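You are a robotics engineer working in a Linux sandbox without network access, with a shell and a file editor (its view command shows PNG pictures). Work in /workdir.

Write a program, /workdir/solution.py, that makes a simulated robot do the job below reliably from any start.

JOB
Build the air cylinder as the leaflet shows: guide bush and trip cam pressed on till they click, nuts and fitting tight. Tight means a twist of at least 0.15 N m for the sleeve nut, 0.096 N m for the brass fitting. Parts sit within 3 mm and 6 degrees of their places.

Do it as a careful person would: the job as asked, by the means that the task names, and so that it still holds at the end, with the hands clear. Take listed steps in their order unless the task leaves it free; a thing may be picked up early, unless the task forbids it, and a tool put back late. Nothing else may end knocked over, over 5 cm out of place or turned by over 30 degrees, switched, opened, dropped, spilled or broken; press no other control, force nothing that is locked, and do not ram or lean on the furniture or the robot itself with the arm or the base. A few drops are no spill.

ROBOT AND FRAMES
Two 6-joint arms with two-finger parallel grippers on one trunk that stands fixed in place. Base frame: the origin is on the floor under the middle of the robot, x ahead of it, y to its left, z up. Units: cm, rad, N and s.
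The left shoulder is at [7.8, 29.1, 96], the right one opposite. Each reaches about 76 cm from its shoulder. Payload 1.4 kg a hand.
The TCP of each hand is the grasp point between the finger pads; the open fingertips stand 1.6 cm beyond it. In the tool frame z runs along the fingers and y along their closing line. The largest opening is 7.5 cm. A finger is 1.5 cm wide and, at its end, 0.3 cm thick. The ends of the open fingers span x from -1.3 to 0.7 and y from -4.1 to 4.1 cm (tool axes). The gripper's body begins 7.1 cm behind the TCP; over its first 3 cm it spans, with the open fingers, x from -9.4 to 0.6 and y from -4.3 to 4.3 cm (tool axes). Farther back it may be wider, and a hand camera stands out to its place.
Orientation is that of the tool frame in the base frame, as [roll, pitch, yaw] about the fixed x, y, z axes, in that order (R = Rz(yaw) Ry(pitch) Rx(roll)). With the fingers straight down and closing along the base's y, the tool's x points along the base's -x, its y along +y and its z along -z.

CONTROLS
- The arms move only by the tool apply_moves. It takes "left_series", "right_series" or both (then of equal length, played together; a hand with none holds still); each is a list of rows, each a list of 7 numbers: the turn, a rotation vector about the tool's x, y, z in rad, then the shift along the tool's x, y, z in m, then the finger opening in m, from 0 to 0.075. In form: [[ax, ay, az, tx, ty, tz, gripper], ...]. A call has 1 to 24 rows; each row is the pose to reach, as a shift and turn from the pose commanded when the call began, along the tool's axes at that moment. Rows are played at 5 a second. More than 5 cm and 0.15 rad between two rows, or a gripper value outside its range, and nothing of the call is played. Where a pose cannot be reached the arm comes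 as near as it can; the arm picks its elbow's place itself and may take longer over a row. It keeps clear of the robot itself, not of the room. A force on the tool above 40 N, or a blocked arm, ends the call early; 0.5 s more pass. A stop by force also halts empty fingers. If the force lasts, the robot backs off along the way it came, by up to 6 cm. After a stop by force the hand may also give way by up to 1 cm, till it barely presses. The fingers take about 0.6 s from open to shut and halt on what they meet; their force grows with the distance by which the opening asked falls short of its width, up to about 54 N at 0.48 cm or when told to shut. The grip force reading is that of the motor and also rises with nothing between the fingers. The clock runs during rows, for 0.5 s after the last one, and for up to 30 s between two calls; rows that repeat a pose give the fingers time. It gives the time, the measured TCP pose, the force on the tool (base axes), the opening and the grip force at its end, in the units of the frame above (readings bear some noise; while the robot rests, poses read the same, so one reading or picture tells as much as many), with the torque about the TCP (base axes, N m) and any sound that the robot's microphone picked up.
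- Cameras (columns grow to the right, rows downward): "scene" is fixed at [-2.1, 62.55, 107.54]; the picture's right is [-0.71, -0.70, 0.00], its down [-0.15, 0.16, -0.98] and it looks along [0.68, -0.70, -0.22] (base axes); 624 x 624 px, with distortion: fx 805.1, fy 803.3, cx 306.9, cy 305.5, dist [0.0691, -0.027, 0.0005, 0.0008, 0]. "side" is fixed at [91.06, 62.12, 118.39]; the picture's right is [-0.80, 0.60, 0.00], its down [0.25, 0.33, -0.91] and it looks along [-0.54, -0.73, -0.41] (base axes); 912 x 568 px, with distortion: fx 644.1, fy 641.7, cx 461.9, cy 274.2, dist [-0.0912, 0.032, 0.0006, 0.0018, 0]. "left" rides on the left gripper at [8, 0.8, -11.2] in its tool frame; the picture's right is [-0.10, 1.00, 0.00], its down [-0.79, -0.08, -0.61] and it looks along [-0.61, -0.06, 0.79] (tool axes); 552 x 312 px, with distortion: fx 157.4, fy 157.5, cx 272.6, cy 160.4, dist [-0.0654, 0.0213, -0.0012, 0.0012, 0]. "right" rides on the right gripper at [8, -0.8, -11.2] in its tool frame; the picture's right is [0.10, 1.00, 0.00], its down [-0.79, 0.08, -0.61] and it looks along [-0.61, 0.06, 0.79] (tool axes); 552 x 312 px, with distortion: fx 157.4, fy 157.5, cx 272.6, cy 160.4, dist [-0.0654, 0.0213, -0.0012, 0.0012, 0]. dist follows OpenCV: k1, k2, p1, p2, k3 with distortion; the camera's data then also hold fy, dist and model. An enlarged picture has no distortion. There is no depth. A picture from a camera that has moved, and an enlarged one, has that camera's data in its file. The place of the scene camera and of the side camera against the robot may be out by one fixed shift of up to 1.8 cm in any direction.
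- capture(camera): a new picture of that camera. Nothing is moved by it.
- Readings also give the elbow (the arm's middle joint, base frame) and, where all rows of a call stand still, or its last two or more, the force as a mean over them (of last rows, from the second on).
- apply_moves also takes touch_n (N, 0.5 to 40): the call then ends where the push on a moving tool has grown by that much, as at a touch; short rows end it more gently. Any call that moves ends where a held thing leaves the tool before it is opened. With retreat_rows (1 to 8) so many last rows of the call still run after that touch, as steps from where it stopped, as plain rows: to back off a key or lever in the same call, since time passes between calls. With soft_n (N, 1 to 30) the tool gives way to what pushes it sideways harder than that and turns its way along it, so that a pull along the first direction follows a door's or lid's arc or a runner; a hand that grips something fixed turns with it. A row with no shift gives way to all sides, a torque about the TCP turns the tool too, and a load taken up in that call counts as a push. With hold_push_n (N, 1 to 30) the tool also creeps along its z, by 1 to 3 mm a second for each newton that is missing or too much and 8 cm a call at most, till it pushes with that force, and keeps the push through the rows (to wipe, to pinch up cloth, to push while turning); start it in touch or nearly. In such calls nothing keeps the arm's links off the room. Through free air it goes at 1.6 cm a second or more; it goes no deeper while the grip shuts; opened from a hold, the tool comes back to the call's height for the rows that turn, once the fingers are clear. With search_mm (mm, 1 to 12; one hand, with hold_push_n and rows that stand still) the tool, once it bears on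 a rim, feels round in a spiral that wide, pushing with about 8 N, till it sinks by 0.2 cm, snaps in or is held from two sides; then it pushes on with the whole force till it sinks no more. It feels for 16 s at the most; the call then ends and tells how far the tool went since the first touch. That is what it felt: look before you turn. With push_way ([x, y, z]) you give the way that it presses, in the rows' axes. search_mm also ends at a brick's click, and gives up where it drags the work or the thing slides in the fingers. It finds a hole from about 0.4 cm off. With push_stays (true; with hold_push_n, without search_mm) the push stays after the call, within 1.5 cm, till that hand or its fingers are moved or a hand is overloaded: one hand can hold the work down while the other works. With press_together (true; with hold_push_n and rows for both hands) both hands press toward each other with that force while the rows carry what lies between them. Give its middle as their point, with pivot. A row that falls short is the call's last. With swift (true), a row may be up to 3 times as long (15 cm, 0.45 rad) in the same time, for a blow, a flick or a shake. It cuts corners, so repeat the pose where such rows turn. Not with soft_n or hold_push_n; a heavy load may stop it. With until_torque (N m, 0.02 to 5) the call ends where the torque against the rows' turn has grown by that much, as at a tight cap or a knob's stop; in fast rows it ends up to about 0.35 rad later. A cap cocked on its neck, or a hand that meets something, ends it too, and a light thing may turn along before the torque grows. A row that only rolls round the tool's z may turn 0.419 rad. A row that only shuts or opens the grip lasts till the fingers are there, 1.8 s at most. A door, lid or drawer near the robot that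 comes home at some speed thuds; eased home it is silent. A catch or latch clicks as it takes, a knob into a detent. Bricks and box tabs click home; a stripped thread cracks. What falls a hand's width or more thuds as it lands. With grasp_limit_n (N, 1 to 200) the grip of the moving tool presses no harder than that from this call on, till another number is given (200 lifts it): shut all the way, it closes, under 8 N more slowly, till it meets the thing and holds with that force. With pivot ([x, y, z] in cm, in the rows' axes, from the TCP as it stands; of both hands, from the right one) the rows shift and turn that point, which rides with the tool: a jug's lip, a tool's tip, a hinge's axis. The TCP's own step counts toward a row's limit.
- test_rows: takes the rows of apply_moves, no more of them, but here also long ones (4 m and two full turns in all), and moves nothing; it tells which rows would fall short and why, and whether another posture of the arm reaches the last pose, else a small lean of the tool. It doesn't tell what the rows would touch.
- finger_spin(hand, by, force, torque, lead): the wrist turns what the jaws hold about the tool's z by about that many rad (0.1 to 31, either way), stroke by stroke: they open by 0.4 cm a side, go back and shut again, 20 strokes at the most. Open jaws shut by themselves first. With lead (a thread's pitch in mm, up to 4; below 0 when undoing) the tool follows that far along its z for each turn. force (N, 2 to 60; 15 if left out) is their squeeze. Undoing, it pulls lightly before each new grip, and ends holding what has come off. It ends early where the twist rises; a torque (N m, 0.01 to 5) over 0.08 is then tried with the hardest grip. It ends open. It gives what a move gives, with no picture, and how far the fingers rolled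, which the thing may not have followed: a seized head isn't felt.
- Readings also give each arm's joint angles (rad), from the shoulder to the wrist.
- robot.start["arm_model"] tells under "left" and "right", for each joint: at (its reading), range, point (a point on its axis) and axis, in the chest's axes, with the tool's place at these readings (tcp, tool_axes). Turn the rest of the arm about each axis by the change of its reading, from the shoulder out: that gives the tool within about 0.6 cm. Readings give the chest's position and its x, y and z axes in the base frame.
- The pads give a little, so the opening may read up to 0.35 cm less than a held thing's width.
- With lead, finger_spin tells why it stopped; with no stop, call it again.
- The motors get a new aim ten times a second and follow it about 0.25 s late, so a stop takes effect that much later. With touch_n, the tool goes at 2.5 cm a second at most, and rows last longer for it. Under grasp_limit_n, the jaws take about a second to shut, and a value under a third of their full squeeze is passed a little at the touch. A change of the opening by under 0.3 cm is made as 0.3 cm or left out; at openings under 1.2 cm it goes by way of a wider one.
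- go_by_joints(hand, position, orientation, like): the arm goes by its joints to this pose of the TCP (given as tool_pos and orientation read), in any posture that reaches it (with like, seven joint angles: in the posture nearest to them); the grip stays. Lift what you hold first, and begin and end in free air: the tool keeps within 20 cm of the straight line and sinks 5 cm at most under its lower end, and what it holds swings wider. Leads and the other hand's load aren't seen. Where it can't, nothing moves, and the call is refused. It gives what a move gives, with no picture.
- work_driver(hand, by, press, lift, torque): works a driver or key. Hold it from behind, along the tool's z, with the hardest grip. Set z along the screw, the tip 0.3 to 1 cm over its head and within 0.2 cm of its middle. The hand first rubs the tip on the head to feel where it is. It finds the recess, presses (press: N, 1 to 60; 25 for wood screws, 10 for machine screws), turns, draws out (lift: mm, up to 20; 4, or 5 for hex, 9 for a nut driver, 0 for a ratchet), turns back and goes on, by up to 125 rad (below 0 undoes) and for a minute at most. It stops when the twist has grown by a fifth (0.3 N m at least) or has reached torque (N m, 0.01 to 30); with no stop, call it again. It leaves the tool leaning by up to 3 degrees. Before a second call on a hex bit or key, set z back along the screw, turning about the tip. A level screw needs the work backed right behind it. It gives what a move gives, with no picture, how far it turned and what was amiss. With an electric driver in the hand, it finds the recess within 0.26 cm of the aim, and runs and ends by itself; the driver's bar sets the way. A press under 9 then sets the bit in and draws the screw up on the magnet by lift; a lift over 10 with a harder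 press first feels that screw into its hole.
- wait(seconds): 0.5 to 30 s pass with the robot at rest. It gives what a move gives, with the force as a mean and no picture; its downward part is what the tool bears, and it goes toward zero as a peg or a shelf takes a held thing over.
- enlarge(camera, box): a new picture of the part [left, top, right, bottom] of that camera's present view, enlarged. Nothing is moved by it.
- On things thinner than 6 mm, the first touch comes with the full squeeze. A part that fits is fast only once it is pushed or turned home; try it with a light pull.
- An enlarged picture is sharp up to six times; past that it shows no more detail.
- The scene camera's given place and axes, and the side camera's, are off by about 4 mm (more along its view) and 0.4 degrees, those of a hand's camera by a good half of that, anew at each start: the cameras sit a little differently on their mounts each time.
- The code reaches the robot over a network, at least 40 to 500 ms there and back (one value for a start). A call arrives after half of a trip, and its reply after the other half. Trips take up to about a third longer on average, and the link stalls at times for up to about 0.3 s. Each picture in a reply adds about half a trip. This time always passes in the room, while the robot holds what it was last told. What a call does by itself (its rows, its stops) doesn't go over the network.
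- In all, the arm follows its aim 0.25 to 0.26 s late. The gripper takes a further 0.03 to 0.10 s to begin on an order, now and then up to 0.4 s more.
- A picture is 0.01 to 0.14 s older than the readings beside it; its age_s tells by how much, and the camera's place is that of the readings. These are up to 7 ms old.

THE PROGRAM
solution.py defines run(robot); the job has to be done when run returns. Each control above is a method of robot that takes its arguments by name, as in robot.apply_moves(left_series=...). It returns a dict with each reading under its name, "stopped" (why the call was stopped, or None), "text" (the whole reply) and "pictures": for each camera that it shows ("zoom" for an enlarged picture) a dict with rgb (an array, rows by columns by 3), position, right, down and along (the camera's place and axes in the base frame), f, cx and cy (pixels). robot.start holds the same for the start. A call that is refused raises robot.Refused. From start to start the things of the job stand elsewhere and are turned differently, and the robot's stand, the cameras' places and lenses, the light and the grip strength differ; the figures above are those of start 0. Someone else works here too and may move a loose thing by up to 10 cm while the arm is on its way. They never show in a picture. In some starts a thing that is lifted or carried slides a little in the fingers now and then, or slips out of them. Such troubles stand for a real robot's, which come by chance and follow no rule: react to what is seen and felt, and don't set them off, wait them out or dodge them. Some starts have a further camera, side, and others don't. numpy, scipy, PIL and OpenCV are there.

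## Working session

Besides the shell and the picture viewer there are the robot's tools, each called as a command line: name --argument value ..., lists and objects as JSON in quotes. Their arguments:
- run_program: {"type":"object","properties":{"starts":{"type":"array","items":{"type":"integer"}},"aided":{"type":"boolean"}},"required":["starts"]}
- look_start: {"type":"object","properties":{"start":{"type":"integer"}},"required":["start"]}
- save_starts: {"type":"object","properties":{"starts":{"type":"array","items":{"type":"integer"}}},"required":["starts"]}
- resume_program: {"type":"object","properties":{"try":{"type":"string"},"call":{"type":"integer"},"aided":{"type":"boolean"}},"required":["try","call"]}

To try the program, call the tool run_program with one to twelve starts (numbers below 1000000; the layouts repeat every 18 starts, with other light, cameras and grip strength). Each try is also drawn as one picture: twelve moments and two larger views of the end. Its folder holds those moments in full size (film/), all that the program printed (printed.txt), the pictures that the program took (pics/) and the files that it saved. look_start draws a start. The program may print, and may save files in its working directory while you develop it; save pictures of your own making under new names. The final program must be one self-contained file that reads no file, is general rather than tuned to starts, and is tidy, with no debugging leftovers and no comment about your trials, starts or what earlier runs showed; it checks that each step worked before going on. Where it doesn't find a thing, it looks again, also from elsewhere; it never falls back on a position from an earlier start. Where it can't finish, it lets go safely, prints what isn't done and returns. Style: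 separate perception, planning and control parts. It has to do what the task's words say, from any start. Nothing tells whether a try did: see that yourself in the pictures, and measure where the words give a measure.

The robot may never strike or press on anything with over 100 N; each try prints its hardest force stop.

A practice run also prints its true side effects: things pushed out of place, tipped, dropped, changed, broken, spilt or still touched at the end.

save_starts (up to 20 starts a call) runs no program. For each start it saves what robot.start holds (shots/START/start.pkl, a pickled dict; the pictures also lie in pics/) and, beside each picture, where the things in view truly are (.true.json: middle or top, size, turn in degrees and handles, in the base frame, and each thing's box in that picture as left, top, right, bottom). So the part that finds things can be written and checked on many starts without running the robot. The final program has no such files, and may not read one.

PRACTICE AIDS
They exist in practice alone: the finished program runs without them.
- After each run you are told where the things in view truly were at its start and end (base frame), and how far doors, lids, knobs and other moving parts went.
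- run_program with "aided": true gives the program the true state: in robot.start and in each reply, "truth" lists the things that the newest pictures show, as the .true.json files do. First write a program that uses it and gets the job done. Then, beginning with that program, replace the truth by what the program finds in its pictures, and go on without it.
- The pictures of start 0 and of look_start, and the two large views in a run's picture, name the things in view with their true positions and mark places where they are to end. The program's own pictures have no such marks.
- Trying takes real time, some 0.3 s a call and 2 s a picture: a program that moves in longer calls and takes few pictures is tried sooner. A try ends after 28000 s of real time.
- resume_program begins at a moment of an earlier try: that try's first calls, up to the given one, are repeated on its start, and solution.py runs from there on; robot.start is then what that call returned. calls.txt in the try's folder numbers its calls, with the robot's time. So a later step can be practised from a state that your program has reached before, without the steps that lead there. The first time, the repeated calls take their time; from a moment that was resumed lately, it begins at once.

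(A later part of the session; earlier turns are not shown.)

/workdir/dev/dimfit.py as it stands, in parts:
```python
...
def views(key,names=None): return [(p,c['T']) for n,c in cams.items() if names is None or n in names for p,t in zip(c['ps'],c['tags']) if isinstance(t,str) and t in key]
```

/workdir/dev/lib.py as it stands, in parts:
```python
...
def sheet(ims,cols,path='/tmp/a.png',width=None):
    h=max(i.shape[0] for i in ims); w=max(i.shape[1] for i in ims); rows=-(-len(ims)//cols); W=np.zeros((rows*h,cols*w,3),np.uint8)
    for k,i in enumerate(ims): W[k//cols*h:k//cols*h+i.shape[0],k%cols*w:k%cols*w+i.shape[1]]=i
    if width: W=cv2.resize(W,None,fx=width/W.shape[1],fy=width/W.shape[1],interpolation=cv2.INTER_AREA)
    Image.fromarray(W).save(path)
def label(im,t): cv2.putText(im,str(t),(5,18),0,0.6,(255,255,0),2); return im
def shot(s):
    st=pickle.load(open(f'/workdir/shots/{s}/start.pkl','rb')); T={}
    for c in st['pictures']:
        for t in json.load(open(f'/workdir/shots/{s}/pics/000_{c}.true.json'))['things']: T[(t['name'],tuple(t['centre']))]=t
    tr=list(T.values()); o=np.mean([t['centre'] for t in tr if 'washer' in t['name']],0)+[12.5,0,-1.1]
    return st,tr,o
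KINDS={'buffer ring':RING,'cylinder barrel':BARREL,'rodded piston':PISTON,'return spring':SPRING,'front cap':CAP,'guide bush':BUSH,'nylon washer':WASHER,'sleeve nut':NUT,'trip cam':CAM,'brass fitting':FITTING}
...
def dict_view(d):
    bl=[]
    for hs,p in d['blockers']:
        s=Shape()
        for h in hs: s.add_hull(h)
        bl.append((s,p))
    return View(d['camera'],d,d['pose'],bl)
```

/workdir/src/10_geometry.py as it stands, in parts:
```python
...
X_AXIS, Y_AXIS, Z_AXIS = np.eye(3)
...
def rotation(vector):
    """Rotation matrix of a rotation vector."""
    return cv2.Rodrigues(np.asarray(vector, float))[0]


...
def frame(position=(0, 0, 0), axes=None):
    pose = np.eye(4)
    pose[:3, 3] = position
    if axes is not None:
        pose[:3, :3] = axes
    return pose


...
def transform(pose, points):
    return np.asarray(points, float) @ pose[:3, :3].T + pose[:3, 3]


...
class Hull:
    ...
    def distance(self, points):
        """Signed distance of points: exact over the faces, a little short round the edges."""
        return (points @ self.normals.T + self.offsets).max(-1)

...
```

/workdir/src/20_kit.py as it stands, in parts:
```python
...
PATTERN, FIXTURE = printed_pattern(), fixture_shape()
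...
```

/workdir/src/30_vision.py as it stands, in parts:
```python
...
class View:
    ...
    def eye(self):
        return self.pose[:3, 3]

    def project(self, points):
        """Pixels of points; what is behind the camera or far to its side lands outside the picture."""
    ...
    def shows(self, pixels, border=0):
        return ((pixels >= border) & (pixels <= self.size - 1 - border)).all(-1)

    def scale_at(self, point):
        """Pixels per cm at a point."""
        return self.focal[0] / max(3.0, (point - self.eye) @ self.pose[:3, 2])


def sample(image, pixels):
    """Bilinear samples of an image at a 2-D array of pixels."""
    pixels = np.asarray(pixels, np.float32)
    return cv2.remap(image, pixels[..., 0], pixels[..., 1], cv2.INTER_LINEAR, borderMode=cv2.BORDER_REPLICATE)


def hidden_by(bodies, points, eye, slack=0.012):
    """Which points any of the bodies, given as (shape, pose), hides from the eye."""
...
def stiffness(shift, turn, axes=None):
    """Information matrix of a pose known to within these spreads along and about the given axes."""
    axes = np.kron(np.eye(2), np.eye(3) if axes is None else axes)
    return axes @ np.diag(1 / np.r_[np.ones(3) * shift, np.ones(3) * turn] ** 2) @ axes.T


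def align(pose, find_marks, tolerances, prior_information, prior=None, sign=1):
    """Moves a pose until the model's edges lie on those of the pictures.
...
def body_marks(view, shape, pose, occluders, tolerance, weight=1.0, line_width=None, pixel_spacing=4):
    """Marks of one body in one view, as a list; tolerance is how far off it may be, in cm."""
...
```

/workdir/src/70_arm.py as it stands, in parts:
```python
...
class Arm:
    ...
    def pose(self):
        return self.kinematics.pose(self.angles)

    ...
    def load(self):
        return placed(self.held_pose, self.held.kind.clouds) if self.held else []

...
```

```bash
cd /workdir && cat src/70_arm.py src/75_eyes.py dev/e6.py dev/lib.py dev/note.py
```

```text
# =============================================================================================
# Control: the arms
# =============================================================================================

class Setback(Exception):
    """A step did not go as planned."""


class Arm:
    """Moves one arm, and knows from its readings where it is."""

    ROWS_PER_CALL, TRANSIT_MARGIN = 20, 1.6

    def __init__(self, rig, side, kit_origin):
        start = rig.robot.start
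        self.rig, self.side = rig, side
        self.chain = Chain(start["arm_model"][side], np.array(start["chest position"], float))
        self.kinematics = Kinematics(self.chain, kit_origin)
        self.command, self.asked_opening = self.read_pose, FULL_OPENING
        self.mount = inverse(self.read_pose) @ camera_pose(start["pictures"][side])
        self.body = ArmBody(self.kinematics, np.copysign(0.8, self.chain.base[1]))
        self.held, self.held_pose = None, np.eye(4)

    def reading(self, name):
        return self.rig.readings[f"{self.side}_{name}"]

    @property
    def read_pose(self):
        return frame(self.reading("tool_pos"), Rotation.from_euler("xyz", self.reading("orientation")).as_matrix())

    @property
    def angles(self):
        return self.chain.angles(self.read_pose)

    @property
    def pose(self):
        return self.kinematics.pose(self.angles)

    @property
    def opening(self):
        return self.reading("grip_width")

    @property
    def load(self):
        return placed(self.held_pose, self.held.kind.clouds) if self.held else []

    def bodies(self):
        return self.body.hand_bodies(self.pose, self.opening) + self.body.limb_bodies(self.angles)

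    def play(self, commands, openings=None, **options):
        """Plays commanded poses of the base frame. Tells whether all were played."""
        openings = [self.asked_opening] * len(commands) if openings is None else openings
        for first in range(0, len(commands), self.ROWS_PER_CALL):
            batch = list(zip(commands, openings))[first:first + self.ROWS_PER_CALL]
            steps = [(inverse(self.command) @ command, opening) for command, opening in batch]
            rows = [[*rotation_vector(step[:3, :3]), *step[:3, 3] / 100, opening / 100] for step, opening in steps]
            reply = self.rig.call("apply_moves", **{f"{self.side}_series": np.array(rows).tolist()}, **options)
            self.command, self.asked_opening = batch[-1]
            if reply["stopped"] or any("out of reach" in key for key in reply):
                self.command = self.read_pose
                return False
        return True

    def command_for(self, pose):
        return self.chain.pose(self.kinematics.angles(pose))

    def sweep(self, corners, **options):
        """Goes through the corners of a way in joint space, easing in and out of each leg."""
        commands = []
        for a, b in zip(corners, corners[1:]):
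            poses = [self.chain.pose(angles) for angles in np.linspace(a, b, 9)]
            steps = np.array([difference(p, q) for p, q in zip(poses, poses[1:])])
            rows = 8 * max(np.linalg.norm(steps[:, :3], axis=1).max() / 4.0,
                           np.linalg.norm(steps[:, 3:], axis=1).max() / 0.135, np.abs(b - a).max() / 8 / 0.2)
            speeds = np.minimum(1, 0.45 * np.minimum(np.arange(1, rows + 3), np.arange(1, rows + 3)[::-1]))
            shares = np.cumsum(speeds) / speeds.sum() if rows > 0.4 else [1.0]
            commands += [self.chain.pose(a + (b - a) * share) for share in shares]
        return self.play(commands, **options)

    def travel(self, goal_angles, obstacles, opening=None):
        """Takes the arm through free air to a posture."""
        if opening is not None:
            self.set_opening(opening)
        load, width = self.load, self.opening
        finder = PathFinder(lambda angles: obstacles.clearance(self.body.clouds(angles, width, load), 5.0, -1.0),
                            self.chain.low + 0.06, self.chain.high - 0.06)
        corners = finder.path(self.angles, goal_angles, self.TRANSIT_MARGIN)
        if corners is None:
            raise Setback(f"no free way for the {self.side} arm")
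        if not self.sweep([self.chain.angles(self.command), *corners[1:]]):
            raise Setback(f"the {self.side} arm was stopped on its way")

    def glide(self, goal, step=1.0, **options):
        """Takes the tool in a straight line to a pose of the kit frame."""
        return self.play(line_of_poses(self.command, self.command_for(goal), step, 0.1), **options)

    def set_opening(self, opening, **options):
        if abs(opening - self.asked_opening) > 0.05:
            self.play([self.command], [min(opening, FULL_OPENING)], **options)


class Rig:
    """The robot with its two arms, and its latest readings."""

    def __init__(self, robot, kit_origin):
        self.robot, self.readings = robot, dict(robot.start)
        self.arms = [Arm(self, side, kit_origin) for side in ("left", "right")]

    def call(self, control, **arguments):
        reply = getattr(self.robot, control)(**arguments)
        self.readings.update(reply)
        return reply

    def other(self, arm):
        return self.arms[1 - self.arms.index(arm)]


# =============================================================================================
# Control: taking pictures
# =============================================================================================

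def narrowing(first, last):
    """Tolerances that close in from first to last."""
    count = max(2, int(np.log(max(first, last) / last) / np.log(1.7)) + 2)
    return tuple(np.geomspace(max(first, last), last, count))


def box_around(view, points):
    """The smallest sharp enlargement of a view that holds the points."""
    pixels = view.project(points)
    low, high = pixels.min(0), pixels.max(0)
    half = view.size * np.clip(((high - low) / view.size).max(), 1 / 6, 1) / 2
    middle = np.clip((low + high) / 2, half, view.size - half)
    return np.r_[middle - half, middle + half]


def tiles(view, points, zoom, most):
    """A few enlargements that together hold most of the points that a view shows."""
    pixels = view.project(points[~hidden_by(view.blockers, points, view.eye)])
    pixels, half = pixels[view.shows(pixels)], view.size / zoom / 2
    middles, boxes = np.clip(pixels, half, view.size - half), []
    while len(boxes) < most and len(pixels) > 0.04 * len(points):
        holds = (np.abs(pixels - middles[:, None]) < 0.94 * half).all(2)
        best = int(np.argmax(holds.sum(1)))
        boxes.append(np.r_[middles[best] - half, middles[best] + half])
        pixels = pixels[~holds[best]]
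    return boxes


class Eyes:
    """Takes pictures and gives them as views posed in the kit frame."""

    GOOD_SHARE = 0.42

    def __init__(self, rig, scene):
        self.rig, self.scene, self.fixed = rig, scene, {}

    def capture(self, camera):
        return self.rig.call("capture", camera=camera)["pictures"][camera]

    def enlarged_picture(self, camera, box):
        return self.rig.call("enlarge", camera=camera, box=[int(round(edge)) for edge in box])["pictures"]["zoom"]

    def enlarge(self, view, box):
        return View(view.camera, self.enlarged_picture(view.camera, box), view.pose, view.blockers)

    def robot_bodies(self):
        return [body for arm in self.rig.arms for body in arm.bodies()]

    def calibrate_mount(self, arm):
        """Finds how the hand's camera sits against the fingers."""
        layout, pictures, openings = View(arm.side, self.rig.robot.start["pictures"][arm.side], arm.mount), [], []
        for opening in (FULL_OPENING, 5.0, 2.0):
            arm.set_opening(opening)
            half = arm.opening / 2 + 1.2
            box = box_around(layout, [(0, side * half, z) for side in (-1, 1) for z in (-2, 2.6)])
            pictures.append(self.enlarged_picture(arm.side, box))
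            openings.append(arm.opening)
        arm.mount = fit_mount(pictures, openings, arm.mount).pose

    def find_pose(self, views, information, doubt, **bodies):
        """Fits the camera of views; where it may be far off, from several first guesses."""
        guess = views[0].pose
        if doubt > 1.6:
            fits = []
            for shift in ((0, 0, 0), (2, 0, 0), (-2, 0, 0), (0, 2, 0), (0, -2, 0)):
                views[0].pose = shifted(guess, shift)
                aimed = aim_at_mat(views[0], 0.12) if bodies.get("carried") else views[0].pose
                fits.append(fit_camera(views[:1], aimed, information, narrowing(2.0, 0.15), **bodies))
                if sum(fit.share > max(0.55, fits[-1].share - 0.02) for fit in fits) > 1:
                    break
            guess, doubt = max(fits, key=lambda fit: fit.share).pose, 0.4
        return fit_camera(views, guess, information, narrowing(doubt, 0.07), **bodies)

    def from_hand(self, arm, choose_boxes):
        """Views of a hand's camera: the whole picture first, then the enlargements that
        choose_boxes(view) asks for. The arm's kinematics learn from them."""
        picture = self.capture(arm.side)
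        angles, camera = arm.angles, arm.pose @ arm.mount
        own = finger_bodies(np.eye(4), arm.opening) + [(PALM, np.eye(4))]
        load = [(arm.held.kind.shape, arm.held_pose)] if arm.held else []
        others = self.rig.other(arm).bodies()
        wide = View(arm.side, picture, camera, others + [(shape, arm.pose @ place) for shape, place in own])
        views = [wide] + [self.enlarge(wide, box) for box in choose_boxes(wide)]

        lever = np.eye(6)
        lever[:3, 3:] = -cross_matrix(camera[:3, 3] - arm.pose[:3, 3])
        covariance = lever @ arm.kinematics.uncertainty(angles) @ lever.T
        doubt = 2.5 * Fit(camera, covariance, 0, 0).spread_at(camera[:3, 3] * [1, 1, 0] + 10 * camera[:3, 2] * [1, 1, 0])
        wide.blockers = others
        fit = self.find_pose(views, np.linalg.inv(covariance), doubt, **self.scene.landmarks_and_occluders(),
                             carried=[(shape, inverse(arm.mount) @ place) for shape, place in own + load])
        note("hand", arm.side, "doubt %.2f share %.2f found %d" % (doubt, fit.share, fit.found), difference(fit.pose, camera))
        if fit.share > self.GOOD_SHARE and fit.found > 40:
            back = np.linalg.inv(lever)
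            arm.kinematics.learn(angles, fit.pose @ inverse(arm.mount), back @ fit.covariance @ back.T)
        tool = arm.kinematics.pose(angles)
        for view in views:
            view.pose, view.blockers = tool @ arm.mount, others + [(shape, tool @ place) for shape, place in own]
        return views

    def calibrate_fixed(self, camera, kit_origin, area):
        """Finds the pose of a fixed camera and gives its views of the area; none where it fails."""
        picture = self.capture(camera)
        wide = View(camera, picture, shifted(camera_pose(picture), -kit_origin), self.robot_bodies())
        views = [wide] + [self.enlarge(wide, box) for box in tiles(wide, area, 2.2, 3)]
        fit = self.find_pose(views, stiffness(2.5, 0.01), 3.0)
        note("fixed", camera, "share %.2f found %d" % (fit.share, fit.found), difference(fit.pose, shifted(camera_pose(picture), -kit_origin)))
        if fit.share < self.GOOD_SHARE or fit.found < 150:
            return []
        for view in views:
            view.pose = fit.pose
        self.fixed[camera] = wide
        return views
class Scene0:
    def landmarks_and_occluders(self): return {}
def run(robot):
    origin=find_kit([View(c,p,camera_pose(p)) for c,p in robot.start['pictures'].items()]); note(origin)
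    rig=Rig(robot,origin); eyes=Eyes(rig,Scene0())
    xs,ys=np.meshgrid(np.arange(-24,22,2.),np.arange(-34,35,2.)); area=np.c_[xs.ravel(),ys.ravel(),np.zeros(xs.size)]
    block=[(Shape().add_box((-25,30),(-50,60),(-1,15)),np.eye(4)),(Shape().add_box((18,40),(-25,25),(-1,28)),np.eye(4)),(Shape().add_box((-8,17.5),(-45,45),(78,88)).add_box((-5,5),(-5,5),(80,160)),frame(-origin))]
    def go(arm,q): arm.travel(q,Obstacles(block+rig.other(arm).bodies()))
    park=lambda arm: parking_angles(arm.body,[np.array(p['position'])-origin for c,p in robot.start['pictures'].items() if c not in('left','right')],np.vstack([area[::3],area[(abs(area)<7).all(1)]+[0,0,15]]))
    views=[]
    for arm in rig.arms: go(arm,park(arm))
    for arm in rig.arms:
        s=np.sign(arm.chain.base[1])
        for i,(p,d) in enumerate([((-12,16*s,0),(.35,-.1*s,-1)),((0,16*s,0),(.1,-.6*s,-1)),((6,14*s,0),(.7,.1*s,-1))]):
            q=viewpoint(arm.body,arm.mount,np.array(p,float),38,lambda D: 1.5*np.linalg.norm(D-unit(d),axis=1),Obstacles(block+rig.other(arm).bodies()),[])
            note(arm.side,p,q,(arm.kinematics.pose(q)@arm.mount)[:3,3])
            go(arm,q)
            if i==0:
                m=arm.mount; eyes.calibrate_mount(arm); note('mount',difference(arm.mount,m)); arm.set_opening(7.5)
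            views+=eyes.from_hand(arm,lambda v: tiles(v,area,3,4))
        go(arm,park(arm)); note(arm.kinematics.errors)
    for c in robot.start['pictures']:
        if c not in('left','right'): views+=eyes.calibrate_fixed(c,origin,area)
    pickle.dump(dict(origin=origin,views=[view_dict(v) for v in views],errors=[a.kinematics.errors for a in rig.arms],truth=robot.start.get('truth')),open('survey.pkl','wb'))
    print(len(views))
import sys, glob, pickle, json, time, os
from PIL import Image
for _f in sorted(glob.glob('/workdir/src/*.py')): exec(compile(open(_f).read(),_f,'exec'))
np.set_printoptions(precision=3,suppress=True,linewidth=200)
def dots(view,X,im=None,scale=1,col=(255,0,255),r=10):
    if im is None: im=cv2.resize(view.rgb,None,fx=scale,fy=scale,interpolation=cv2.INTER_CUBIC)
    for u in (view.project(X)+0.5)*scale-0.5:
        if abs(u).max()<5e3: cv2.circle(im,(int(round(u[0]*16)),int(round(u[1]*16))),r,col,-1,cv2.LINE_AA,4)
    return im
def show(view,bodies,scale=1,im=None,col=(255,0,255),px=5,occ=()):
    for b in bodies:
        X,_=visible_edges(view,*b,[o for o in list(bodies)+list(occ) if o is not b],np.clip(px/scale/view.scale_at(b[1][:3,3]),0.04,0.8)); im=dots(view,X,im,scale,col)
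    return im
def sheet(ims,cols,path='/tmp/a.png',width=None):
    h=max(i.shape[0] for i in ims); w=max(i.shape[1] for i in ims); rows=-(-len(ims)//cols); W=np.zeros((rows*h,cols*w,3),np.uint8)
    for k,i in enumerate(ims): W[k//cols*h:k//cols*h+i.shape[0],k%cols*w:k%cols*w+i.shape[1]]=i
    if width: W=cv2.resize(W,None,fx=width/W.shape[1],fy=width/W.shape[1],interpolation=cv2.INTER_AREA)
    Image.fromarray(W).save(path)
def label(im,t): cv2.putText(im,str(t),(5,18),0,0.6,(255,255,0),2); return im
def shot(s):
    st=pickle.load(open(f'/workdir/shots/{s}/start.pkl','rb')); T={}
    for c in st['pictures']:
        for t in json.load(open(f'/workdir/shots/{s}/pics/000_{c}.true.json'))['things']: T[(t['name'],tuple(t['centre']))]=t
    tr=list(T.values()); o=np.mean([t['centre'] for t in tr if 'washer' in t['name']],0)+[12.5,0,-1.1]
    return st,tr,o
KINDS={'buffer ring':RING,'cylinder barrel':BARREL,'rodded piston':PISTON,'return spring':SPRING,'front cap':CAP,'guide bush':BUSH,'nylon washer':WASHER,'sleeve nut':NUT,'trip cam':CAM,'brass fitting':FITTING}
def rpose(r,h): return frame(r[h+'_tool_pos'],Rotation.from_euler('xyz',r[h+'_orientation']).as_matrix())
def crop(V,X,rad,out=200,bodies=()):
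    u=V.project(X); s=max(8,rad*V.scale_at(X)); k=out/(2*s)
    im=cv2.warpAffine(V.rgb,np.array([[k,0,out/2-k*u[0]],[0,k,out/2-k*u[1]]]),(out,out),flags=cv2.INTER_CUBIC)
    for b in bodies:
        P,_=visible_edges(V,*b,[],rad/25)
        for q in (V.project(P)-u)*k+out/2:
            if abs(q).max()<2e3: cv2.circle(im,(int(q[0]*16),int(q[1]*16)),8,(255,0,255),-1,cv2.LINE_AA,4)
    return im
def note(*a): print(*a)
def dict_view(d):
    bl=[]
    for hs,p in d['blockers']:
        s=Shape()
        for h in hs: s.add_hull(h)
        bl.append((s,p))
    return View(d['camera'],d,d['pose'],bl)


import time as _time, pickle
_T0 = _time.time()
np.set_printoptions(precision=3, suppress=True, linewidth=200)
_LOG = open("log.txt", "w")


def note(*words):
    print("%6.0f" % (_time.time() - _T0), *words, file=_LOG, flush=True)


def view_dict(v):
    return dict(camera=v.camera, rgb=v.rgb, pose=v.pose, f=v.focal[0], fy=v.focal[1], cx=v.centre[0] + .5, cy=v.centre[1] + .5,
                dist=v.distortion, blockers=[([h.corners for h in s.hulls], p) for s, p in v.blockers])
```

```bash
cd /workdir && ls start0/pics shots/0 shots/0/pics runs | head -80; cat shots/0/pics/000_scene.true.json | head -60
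```

```text
runs:
001_start0
003_start0
004_start10
004_start11
004_start13
004_start14
004_start16
004_start3
004_start4
004_start5
004_start7
004_start9
005_start0
005_start11
005_start13
006_start10
006_start11
006_start9
007_start0
007_start15
008_start19
008_start31
009_start19
009_start31
010_start18
010_start20
010_start21
010_start22
010_start23
010_start24
010_start25
010_start26
011_start27
011_start28
011_start29
011_start30
011_start32
011_start33
011_start34
011_start35

shots/0:
pics
start.pkl

shots/0/pics:
000_left.json
000_left.png
000_left.true.json
000_right.json
000_right.png
000_right.true.json
000_scene.json
000_scene.png
000_scene.true.json
000_side.json
000_side.png
000_side.true.json

start0/pics:
000_left.json
000_left.png
000_right.json
000_right.png
000_scene.json
000_scene.png
000_side.json
000_side.png
{"time_s": 0.0, "things": [{"name": "buffer ring", "centre": [42.3, 17.9, 75.3], "size": [3.2, 3.2, 1.0], "yaw": -109.0, "tilt": 0, "foot_top_z": [74.8, 75.8], "box": [276, 504, 314, 532]}, {"name": "cylinder barrel", "centre": [51.5, 25.0, 79.0], "size": [4.4, 4.4, 8.4], "yaw": -35.0, "tilt": 0, "foot_top_z": [74.8, 83.2], "box": [128, 414, 186, 529]}, {"name": "rodded piston", "centre": [71.1, 12.4, 81.0], "size": [3.7, 3.7, 12.4], "yaw": -96.0, "tilt": 0, "foot_top_z": [74.8, 87.2], "box": [131, 314, 167, 427]}, {"name": "return spring", "centre": [68.8, 2.8, 77.8], "size": [2.4, 2.4, 5.9], "yaw": -57.0, "tilt": 0, "foot_top_z": [74.8, 80.7], "box": [217, 356, 239, 409]}, {"name": "front cap", "centre": [65.3, 26.4, 76.4], "size": [5.8, 5.8, 3.2], "yaw": 15.0, "tilt": 0, "foot_top_z": [74.8, 78.0], "box": [14, 438, 105, 492]}, {"name": "nylon washer", "centre": [46.6, 8.8, 75.9], "size": [1.6, 1.6, 0.4], "yaw": -90.0, "tilt": 0, "foot_top_z":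 [75.7, 76.1], "box": [323, 459, 340, 470]}, {"name": "nylon washer", "centre": [46.6, 3.6, 75.9], "size": [1.6, 1.6, 0.4], "yaw": -90.0, "tilt": 0, "foot_top_z": [75.7, 76.1], "box": [359, 445, 375, 454]}, {"name": "nylon washer", "centre": [46.6, -1.6, 75.9], "size": [1.6, 1.6, 0.4], "yaw": -90.0, "tilt": 0, "foot_top_z": [75.7, 76.1], "box": [392, 431, 407, 440]}, {"name": "nylon washer", "centre": [46.6, -6.8, 75.9], "size": [1.6, 1.6, 0.4], "yaw": -90.0, "tilt": 0, "foot_top_z": [75.7, 76.1], "box": [421, 419, 437, 427]}, {"name": "guide bush", "centre": [51.8, 18.8, 75.7], "size": [2.3, 2.3, 1.9], "yaw": 175.0, "tilt": 0, "foot_top_z": [74.8, 76.7], "box": [201, 468, 227, 495]}, {"name": "sleeve nut", "centre": [52.6, -13.0, 75.9], "size": [2.2, 2.2, 3.0], "yaw": -133.0, "tilt": 90, "foot_top_z": [74.8, 77.0], "box": [405, 388, 433, 406]}, {"name": "sleeve nut", "centre": [41.9, 2.6, 75.9], "size": [2.2, 2.2, 3.0], "yaw": -62.0, "tilt": 90, "foot_top_z": [74.8, 77.0], "box": [397, 447, 422, 477]}, {"name": "sleeve nut", "centre": [67.3, -15.7, 75.9], "size": [2.2, 2.2, 3.0], "yaw": -155.0, "tilt": 90, "foot_top_z": [74.8, 77.0], "box": [328, 358, 353, 375]}, {"name": "sleeve nut", "centre": [41.8, -21.5, 75.9], "size": [2.2, 2.2, 3.0], "yaw": -164.0, "tilt": 90, "foot_top_z": [74.8, 77.0], "box": [523, 390, 554, 410]}, {"name": "trip cam", "centre": [35.6, -5.9, 75.2], "size": [2.4, 2.4, 2.4], "yaw": 131.0, "tilt": 123, "foot_top_z": [73.4, 77.1], "box": [499, 442, 530, 474]}, {"name": "brass fitting", "centre": [39.8, -11.3, 75.7], "size": [1.8, 1.8, 3.3], "yaw": -85.0, "tilt": 90, "foot_top_z": [74.8, 76.6], "box": [495, 419, 521, 440]}]}
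```

View /workdir/start0/pics/000_side.png

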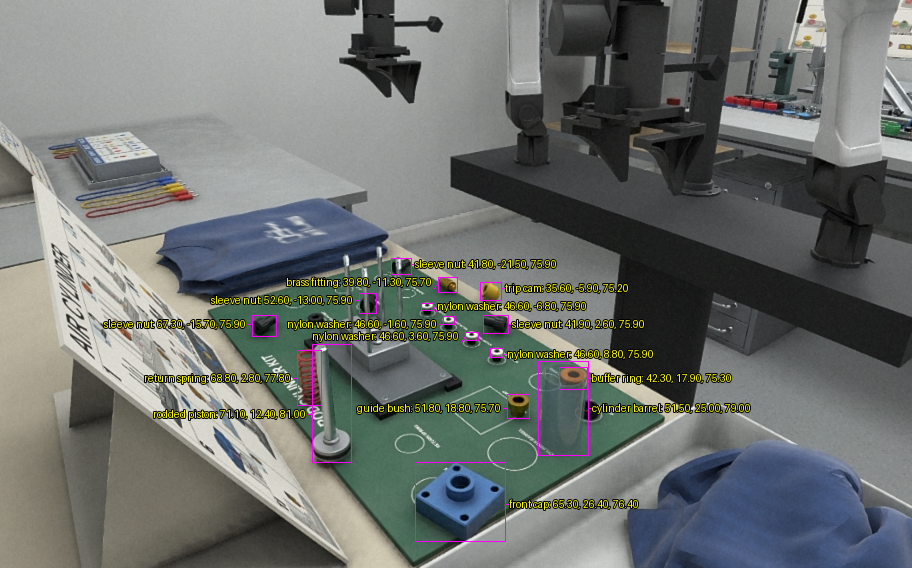

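```bash
cd /workdir && cat > /tmp/v.py <<'E'
exec(open('dev/lib.py').read())
d=pickle.load(open('runs/010_start18/survey.pkl','rb'))
V=[dict_view(v) for v in d['views']]
print(len(V),[(v.camera,tuple(v.size),int(v.focal[0])) for v in V])
sheet([label(cv2.resize(v.rgb,(400,226),interpolation=cv2.INTER_AREA),i) for i,v in enumerate(V)],5)
E
python /tmp/v.py
```

```text
34 [('left', (np.int64(552), np.int64(312)), 157), ('left', (np.int64(552), np.int64(315)), 452), ('left', (np.int64(552), np.int64(315)), 451), ('left', (np.int64(552), np.int64(315)), 450), ('left', (np.int64(552), np.int64(315)), 444), ('left', (np.int64(552), np.int64(312)), 157), ('left', (np.int64(552), np.int64(315)), 452), ('left', (np.int64(552), np.int64(315)), 444), ('left', (np.int64(552), np.int64(315)), 446), ('left', (np.int64(552), np.int64(312)), 157), ('left', (np.int64(552), np.int64(315)), 445), ('left', (np.int64(552), np.int64(315)), 440), ('left', (np.int64(552), np.int64(315)), 447), ('right', (np.int64(552), np.int64(312)), 157), ('right', (np.int64(552), np.int64(315)), 455), ('right', (np.int64(552), np.int64(315)), 451), ('right', (np.int64(552), np.int64(315)), 444), ('right', (np.int64(552), np.int64(315)), 456), ('right', (np.int64(552), np.int64(312)), 157), ('right', (np.int64(552), np.int64(315)), 453), ('right', (np.int64(552), np.int64(315)), 445), ('right', (np.int64(552), np.int64(315)), 446), ('right', (np.int64(552), np.int64(312)), 157), ('right', (np.int64(552), np.int64(315)), 447), ('right', (np.int64(552), np.int64(315)), 439), ('right', (np.int64(552), np.int64(315)), 445), ('scene', (np.int64(624), np.int64(624)), 683), ('scene', (np.int64(624), np.int64(624)), 1503), ('scene', (np.int64(624), np.int64(624)), 1513), ('scene', (np.int64(624), np.int64(624)), 1507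), ('side', (np.int64(912), np.int64(568)), 684), ('side', (np.int64(912), np.int64(572)), 1473), ('side', (np.int64(912), np.int64(572)), 1437), ('side', (np.int64(912), np.int64(572)), 1477)]
```

View /tmp/a.png

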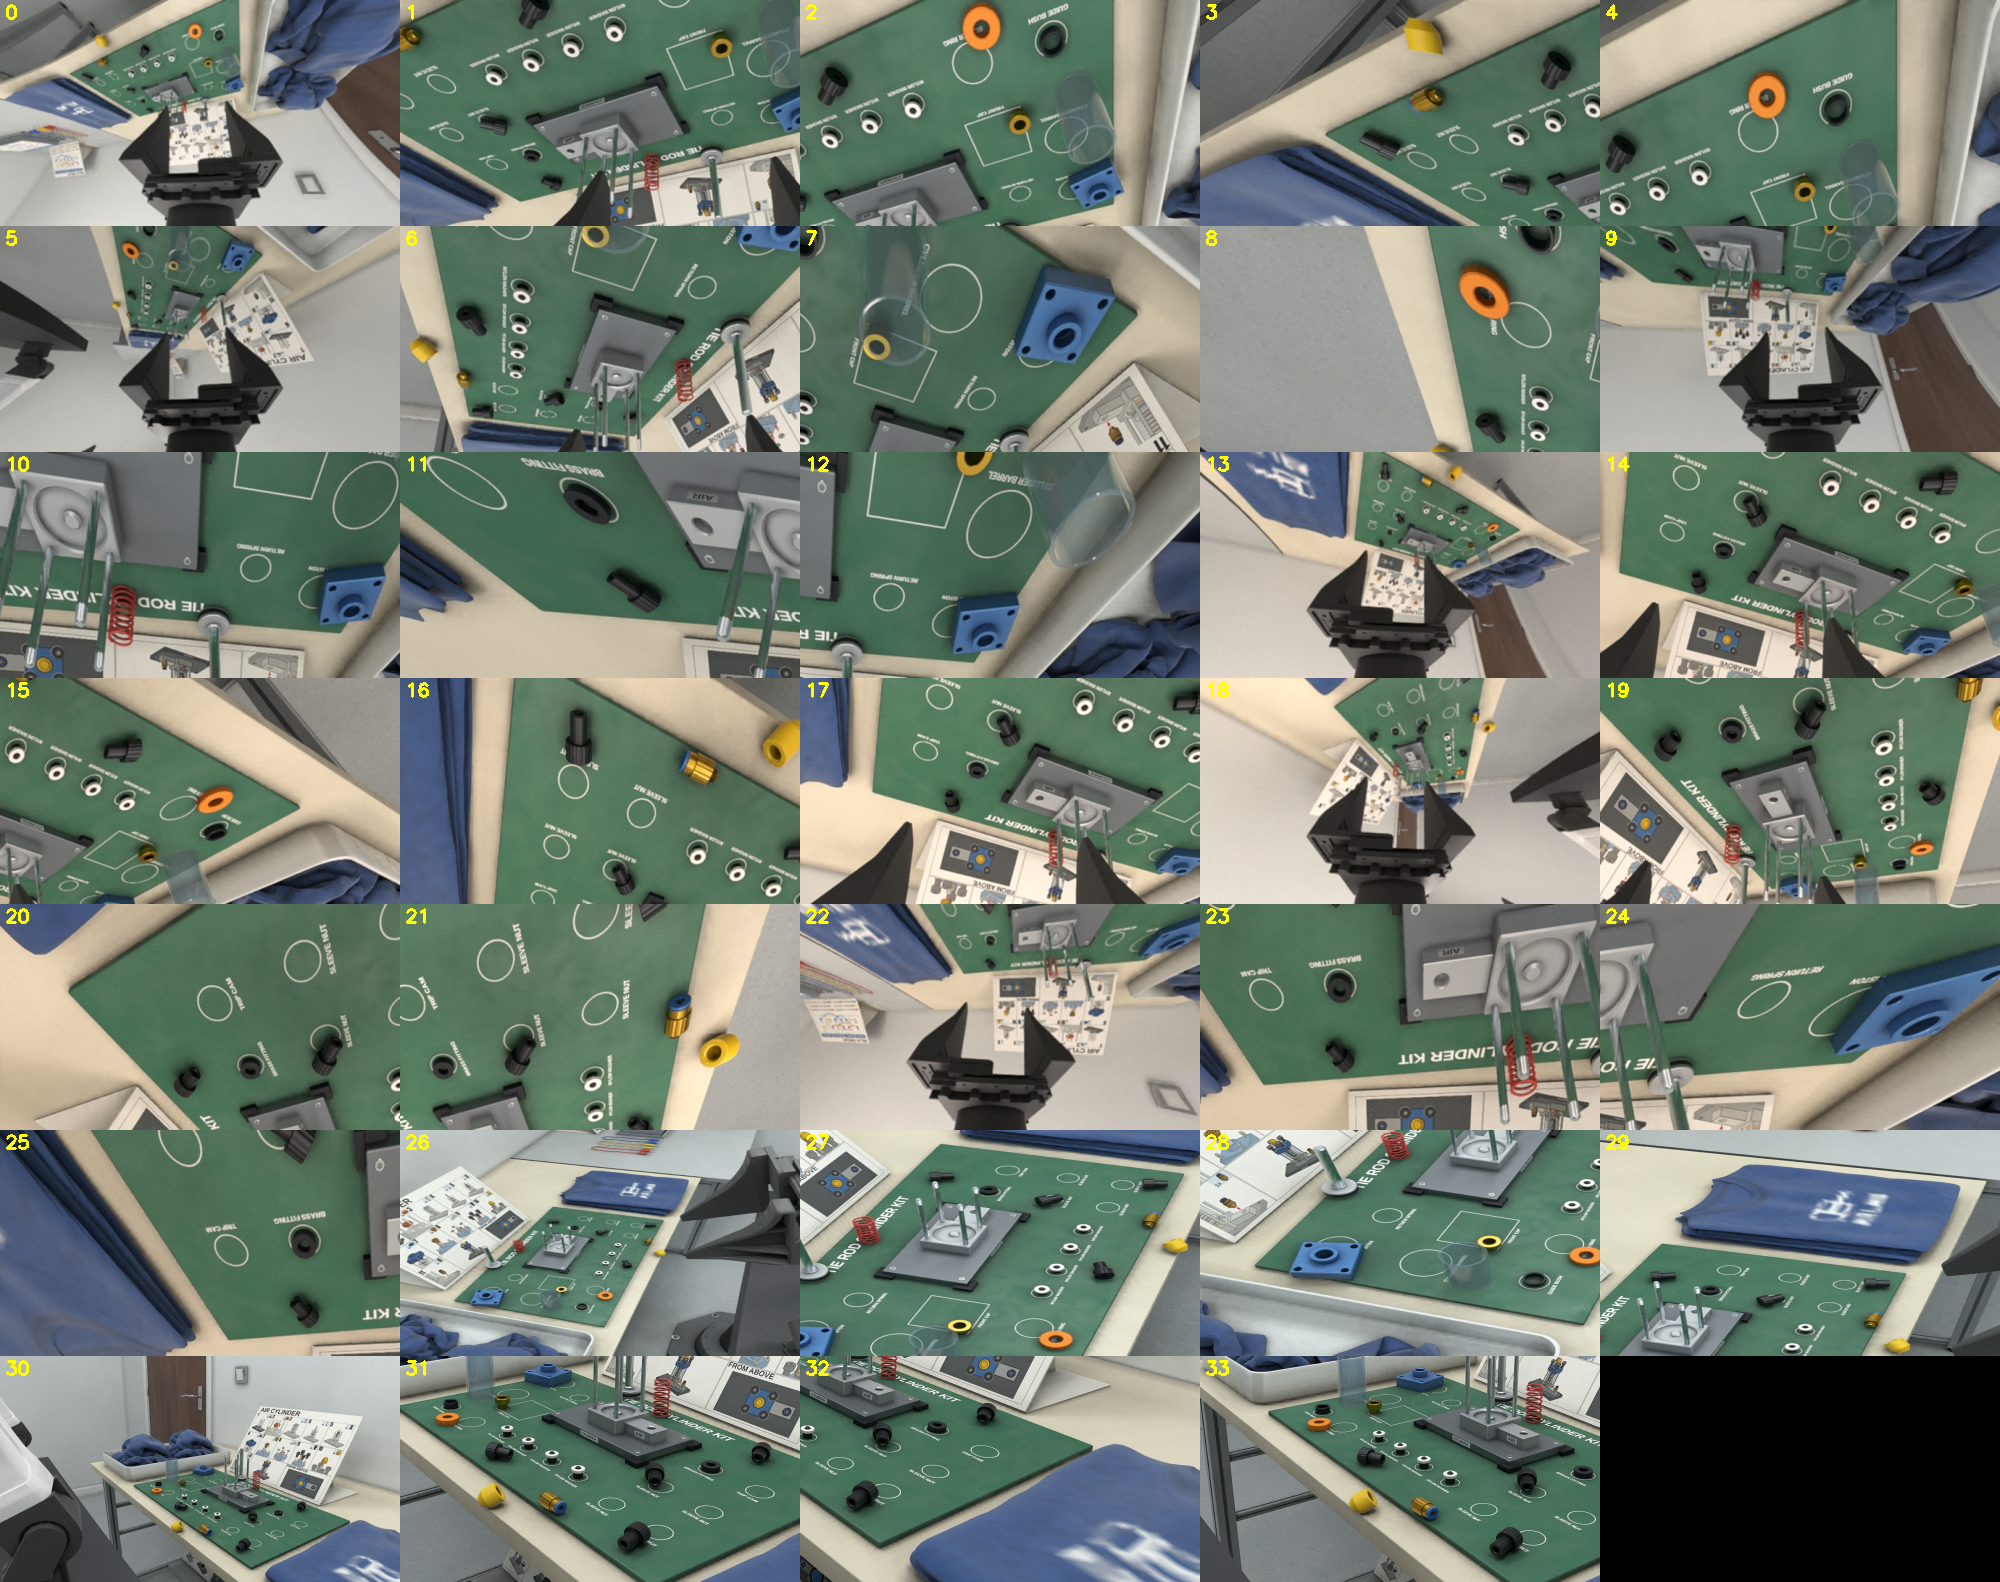

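```bash
cd /workdir && cat > src/35_fitting.py <<'E'


# =============================================================================================
# Perception: the parts
# =============================================================================================

def sharpest_views(views, point, radius):
    """Of each group of views from one place, the one that shows a ball best."""
    best = {}
    for view in views:
        scale = view.scale_at(point)
        pixel = view.project(point)
        margin = min(pixel.min(), (view.size - 1 - pixel).min()) / scale
        merit = scale * np.clip(0.5 + 0.5 * margin / radius, 0, 1) ** 2
        if margin > -0.3 * radius and merit > best.get(tuple(view.eye), (0, None))[0]:
            best[tuple(view.eye)] = merit, view
    return [view for _, view in best.values()]


def fit_part(kind, pose, views, occluders, tolerances, information, prior=None):
    """Fits a part's edges to the views. information is that of the prior pose, or else of pose."""
    def find_marks(candidate, tolerance):
        return [marks for view in views for marks in body_marks(view, kind.shape, candidate, occluders, tolerance)]

    return align(pose, find_marks, tolerances, information, prior)
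E
cat > dev/truthfit.py <<'E'
exec(open('dev/lib.py').read())
import multiprocessing as mp
def job(s):
    d=pickle.load(open(glob.glob(f'runs/0[01]?_start{s}/survey.pkl')[-1] if s not in(19,31) else f'runs/009_start{s}/survey.pkl','rb'))
    V=[dict_view(v) for v in d['views']]; st,tr,o=shot(s%18); out=[]
    for t in tr:
        k=KINDS[t['name']]; c=np.array(t['centre'])-o; tl=np.radians(t['tilt']); vs=sharpest_views(V,c,k.radius); best=None
        hyp=[frame(c,rotation(Z_AXIS*a)@rotation(Y_AXIS*tl)@rotation(Z_AXIS*b)) for a in (np.radians(np.arange(0,360,20)) if 4<t['tilt']<176 else [0]) for b in ([0] if k.round else np.radians([0,22,45,67]))]
        fits=[fit_part(k,p,vs,[(FIXTURE,np.eye(4))],(0.5,0.3,0.15),stiffness(0.15,0.25)) for p in hyp]
        f=max(fits,key=lambda f:f.share); f=fit_part(k,f.pose,vs,[(FIXTURE,np.eye(4))],(0.2,0.12,0.07,0.07),stiffness(0.5,0.2))
        out.append((t['name'],f.pose,f.share,f.expected,c,t['tilt'],len(vs)))
    return out
t0=time.time()
with mp.Pool(2) as p: R=dict(zip(range(18,36),p.map(job,range(18,36))))
pickle.dump(R,open('dev/truthfit.pkl','wb')); print(time.time()-t0)
for n in KINDS:
    rows=[(s,r) for s in R for r in R[s] if r[0]==n]
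    e=np.array([r[1][:3,3]-r[4] for s,r in rows]); te=np.array([np.degrees(np.arccos(r[1][2,2]))-r[5] for s,r in rows]); sh=np.array([r[2] for s,r in rows])
    print(n,len(rows),'med',np.median(e,0),'sd',e.std(0),'tilt sd %.1f'%np.sqrt((te**2).mean()),'share',np.percentile(sh,[0,10,50,100]),'views',min(r[6] for s,r in rows))
E
OMP_NUM_THREADS=1 OPENBLAS_NUM_THREADS=1 python dev/truthfit.py
```

```text
96.55800795555115
buffer ring 18 med [ 0.    -0.003 -0.005] sd [0.011 0.011 0.013] tilt sd 0.5 share [0.523 0.588 0.629 0.695] views 4
cylinder barrel 18 med [ 0.001 -0.005 -0.046] sd [0.017 0.024 0.026] tilt sd 0.3 share [0.341 0.368 0.412 0.459] views 5
rodded piston 18 med [-0.004  0.002  0.078] sd [0.047 0.016 0.031] tilt sd 0.3 share [0.457 0.53  0.575 0.6  ] views 5
return spring 18 med [-0.018  0.002 -0.066] sd [0.022 0.036 0.043] tilt sd 1.0 share [0.371 0.436 0.481 0.608] views 4
front cap 18 med [-0.    -0.001 -0.012] sd [0.012 0.013 0.009] tilt sd 0.2 share [0.493 0.504 0.528 0.582] views 5
guide bush 18 med [0.001 0.001 0.031] sd [0.013 0.009 0.016] tilt sd 1.9 share [0.385 0.564 0.615 0.726] views 4
nylon washer 72 med [-0.005 -0.001 -0.024] sd [0.004 0.005 0.004] tilt sd 1.0 share [0.701 0.72  0.749 0.805] views 4
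sleeve nut 72 med [ 0.     0.    -0.025] sd [0.034 0.039 0.015] tilt sd 0.5 share [0.493 0.52  0.561 0.641] views 4
trip cam 18 med [0.001 0.002 0.015] sd [0.007 0.013 0.013] tilt sd 0.6 share [0.586 0.658 0.747 0.802] views 4
brass fitting 18 med [-0.003 -0.002 -0.036] sd [0.032 0.018 0.014] tilt sd 1.0 share [0.493 0.515 0.538 0.609] views 6
```

```bash
cd /workdir && cat >> dev/lib.py <<'E'
def survey(s):
    d=pickle.load(open(glob.glob(f'/workdir/runs/0[01]?_start{s}/survey.pkl')[-1] if s not in(19,31) else f'/workdir/runs/009_start{s}/survey.pkl','rb'))
    return d,[dict_view(v) for v in d['views']]
E
cat > /tmp/c.py <<'E'
exec(open('dev/lib.py').read())
R=pickle.load(open('dev/truthfit.pkl','rb'))
xs,ys=np.meshgrid(np.arange(-19.5,13,1.),np.arange(-27.5,28,1.)); mp_=np.c_[xs.ravel(),ys.ravel(),np.zeros(xs.size)]
xs,ys=np.meshgrid(np.r_[-23:-20.5:1,14:15:1],np.arange(-27.5,28,1.)); tp=np.c_[xs.ravel(),ys.ravel(),np.full(xs.size,-.8)]
S={}; mats=[]
rng=np.random.default_rng(0)
for s in R:
    d,V=survey(s); bodies=[(KINDS[r[0]].shape,r[1]) for r in R[s]]+[(FIXTURE,np.eye(4))]
    for v in V:
        P=mp_[v.shows(v.project(mp_),2)]; P=P[~hidden_by(bodies+v.blockers,P,v.eye)]
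        if len(P)<30: continue
        L=np.log(v.rgb.astype(np.float32)+6)
        c=sample(L,v.project(P)[None])[0]; m=np.median(c,0); mats.append((s,v.camera,v.focal[0],*np.exp(m)-6))
        S.setdefault('mat',[]).append((c-m)[::4])
        P=tp[v.shows(v.project(tp),2)]; P=P[~hidden_by(bodies+v.blockers,P,v.eye)]
        if len(P): S.setdefault('table',[]).append(sample(L,v.project(P)[None])[0]-m)
        for r,b in zip(R[s],bodies):
            k=KINDS[r[0]]
            if v.scale_at(r[1][:3,3])<8: continue
            P=rng.uniform(-1,1,(3000,3))*abs(k.corners).max(0); P=P[np.min([h.distance(P) for h in k.shape.hulls],0)<-0.15][:40]; P=transform(r[1],P)
            P=P[v.shows(v.project(P),2)]; P=P[~hidden_by([o for o in bodies if o is not b]+v.blockers,P,v.eye)]
            if len(P): S.setdefault(r[0],[]).append(sample(L,v.project(P)[None])[0]-m)
S={k:np.vstack(v) for k,v in S.items()}; pickle.dump(S,open('/tmp/S.pkl','wb'))
M=np.array([m[3:] for m in mats]); print(np.percentile(M,[0,10,50,90,100],axis=0))
print([ (m[1],int(m[2]),np.round(m[3:]).astype(int).tolist()) for m in mats if m[0]==20][:14])
ims=[]
for k,c in S.items():
    u,v,w=c[:,0]-c[:,1],c[:,2]-c[:,1],c[:,1]
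    print(k,len(c),np.percentile(u,[10,50,90]),np.percentile(v,[10,50,90]),np.percentile(w,[10,50,90]))
    for a,b,r in ((u,v,[[-1,2.2],[-1.6,1.2]]),(u,w,[[-1,2.2],[-2,1.2]])):
        H=np.histogram2d(a,b,64,r)[0].T[::-1]; H=(np.sqrt(H/H.max())*255).astype(np.uint8); im=cv2.applyColorMap(cv2.resize(H,(256,256),interpolation=cv2.INTER_NEAREST),cv2.COLORMAP_INFERNO)[...,::-1].copy()
        for g in range(-2,3):
            x=int((g-r[0][0])/(r[0][1]-r[0][0])*256); y=int(256-(g-r[1][0])/(r[1][1]-r[1][0])*256); cv2.line(im,(x,0),(x,255),(60,60,60)); cv2.line(im,(0,y),(255,y),(60,60,60))
        ims.append(label(im,k))
sheet(ims,6)
E
python /tmp/c.py
```

```text
[[ 47.766  73.956  58.262]
 [ 58.969  88.934  72.279]
 [ 72.723 109.151  88.309]
 [ 86.073 127.71  104.973]
 [116.994 167.151 135.   ]]
[('left', 157, [68, 103, 85]), ('left', 451, [68, 107, 87]), ('left', 454, [66, 102, 84]), ('left', 450, [60, 94, 76]), ('left', 444, [74, 109, 92]), ('left', 157, [73, 110, 91]), ('left', 446, [66, 101, 83]), ('left', 447, [64, 99, 81]), ('left', 452, [60, 95, 77]), ('left', 444, [67, 100, 83]), ('left', 157, [67, 104, 85]), ('left', 445, [63, 99, 80]), ('left', 440, [62, 101, 81]), ('left', 446, [70, 107, 89])]
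mat 111245 [-0.046  0.012  0.13 ] [-0.019  0.005  0.05 ] [-0.128  0.     0.082]
table 44569 [0.36  0.402 0.44 ] [0.058 0.077 0.096] [0.286 0.508 0.593]
cylinder barrel 6374 [0.091 0.207 0.295] [0.112 0.187 0.239] [-0.166 -0.027  0.241]
rodded piston 6001 [0.112 0.326 0.382] [0.075 0.179 0.212] [-0.319  0.164  0.488]
return spring 6132 [0.477 1.066 1.331] [0.017 0.094 0.148] [-1.145 -0.563  0.015]
front cap 7322 [-0.214 -0.012  0.049] [0.48  0.534 0.674] [-0.954 -0.068  0.184]
nylon washer 25031 [0.337 0.377 0.412] [0.135 0.159 0.189] [0.189 0.675 0.779]
guide bush 6251 [0.224 0.544 0.692] [-1.358 -0.846 -0.385] [-1.556 -0.376  0.439]
sleeve nut 29733 [0.091 0.33  0.387] [0.059 0.2   0.237] [-1.676 -0.926 -0.376]
brass fitting 8287 [0.378 0.577 0.666] [-1.399 -0.806 -0.294] [-0.724 -0.005  0.518]
buffer ring 6231 [0.788 0.899 1.05 ] [-1.031 -0.696 -0.492] [-0.934  0.099  0.24 ]
trip cam 7033 [0.488 0.552 0.589] [-1.375 -1.112 -0.744] [-0.117  0.362  0.594]
```

View /tmp/a.png

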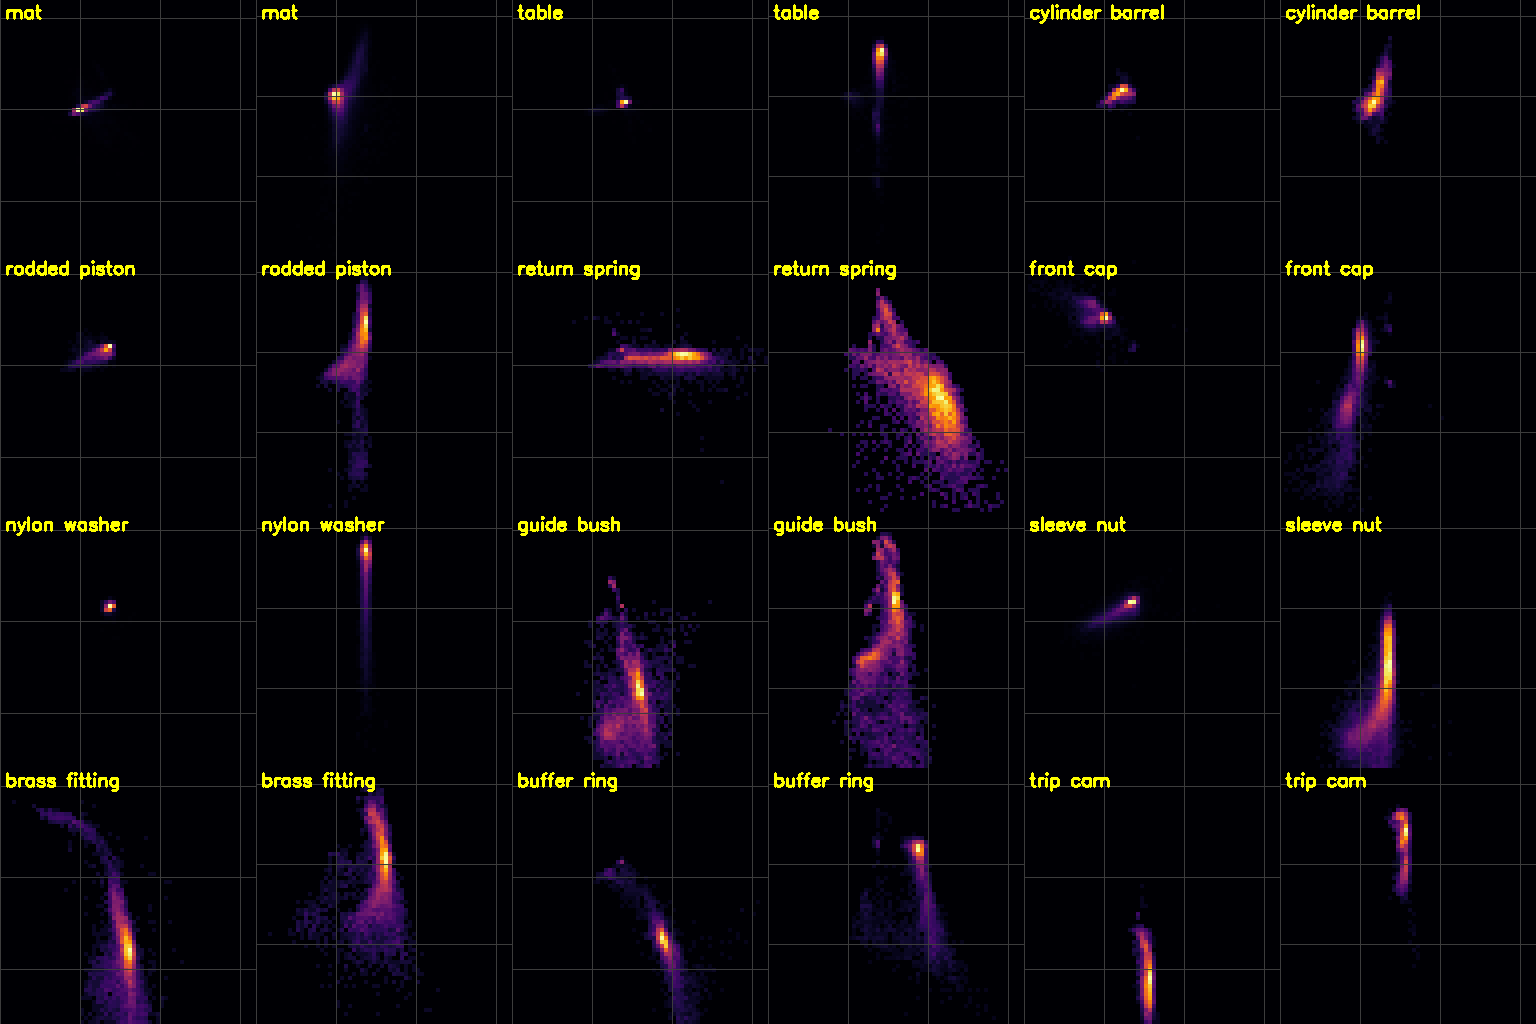

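```bash
cd /workdir && cat > /tmp/v.py <<'E'
exec(open('dev/lib.py').read())
ims=[]
for s in (20,21,22,25,26,32):
    d,V=survey(s)
    W=[v for v in V if v.distortion.any()]
    for v in (W[2],W[-2],W[-1]):
        k=min(640/v.size[0],420/v.size[1]); ims.append(label(cv2.resize(v.rgb,None,fx=k,fy=k,interpolation=cv2.INTER_AREA),f'{s} {v.camera}'))
sheet(ims,3,width=1700)
E
python /tmp/v.py
```

```text
(no output)
```

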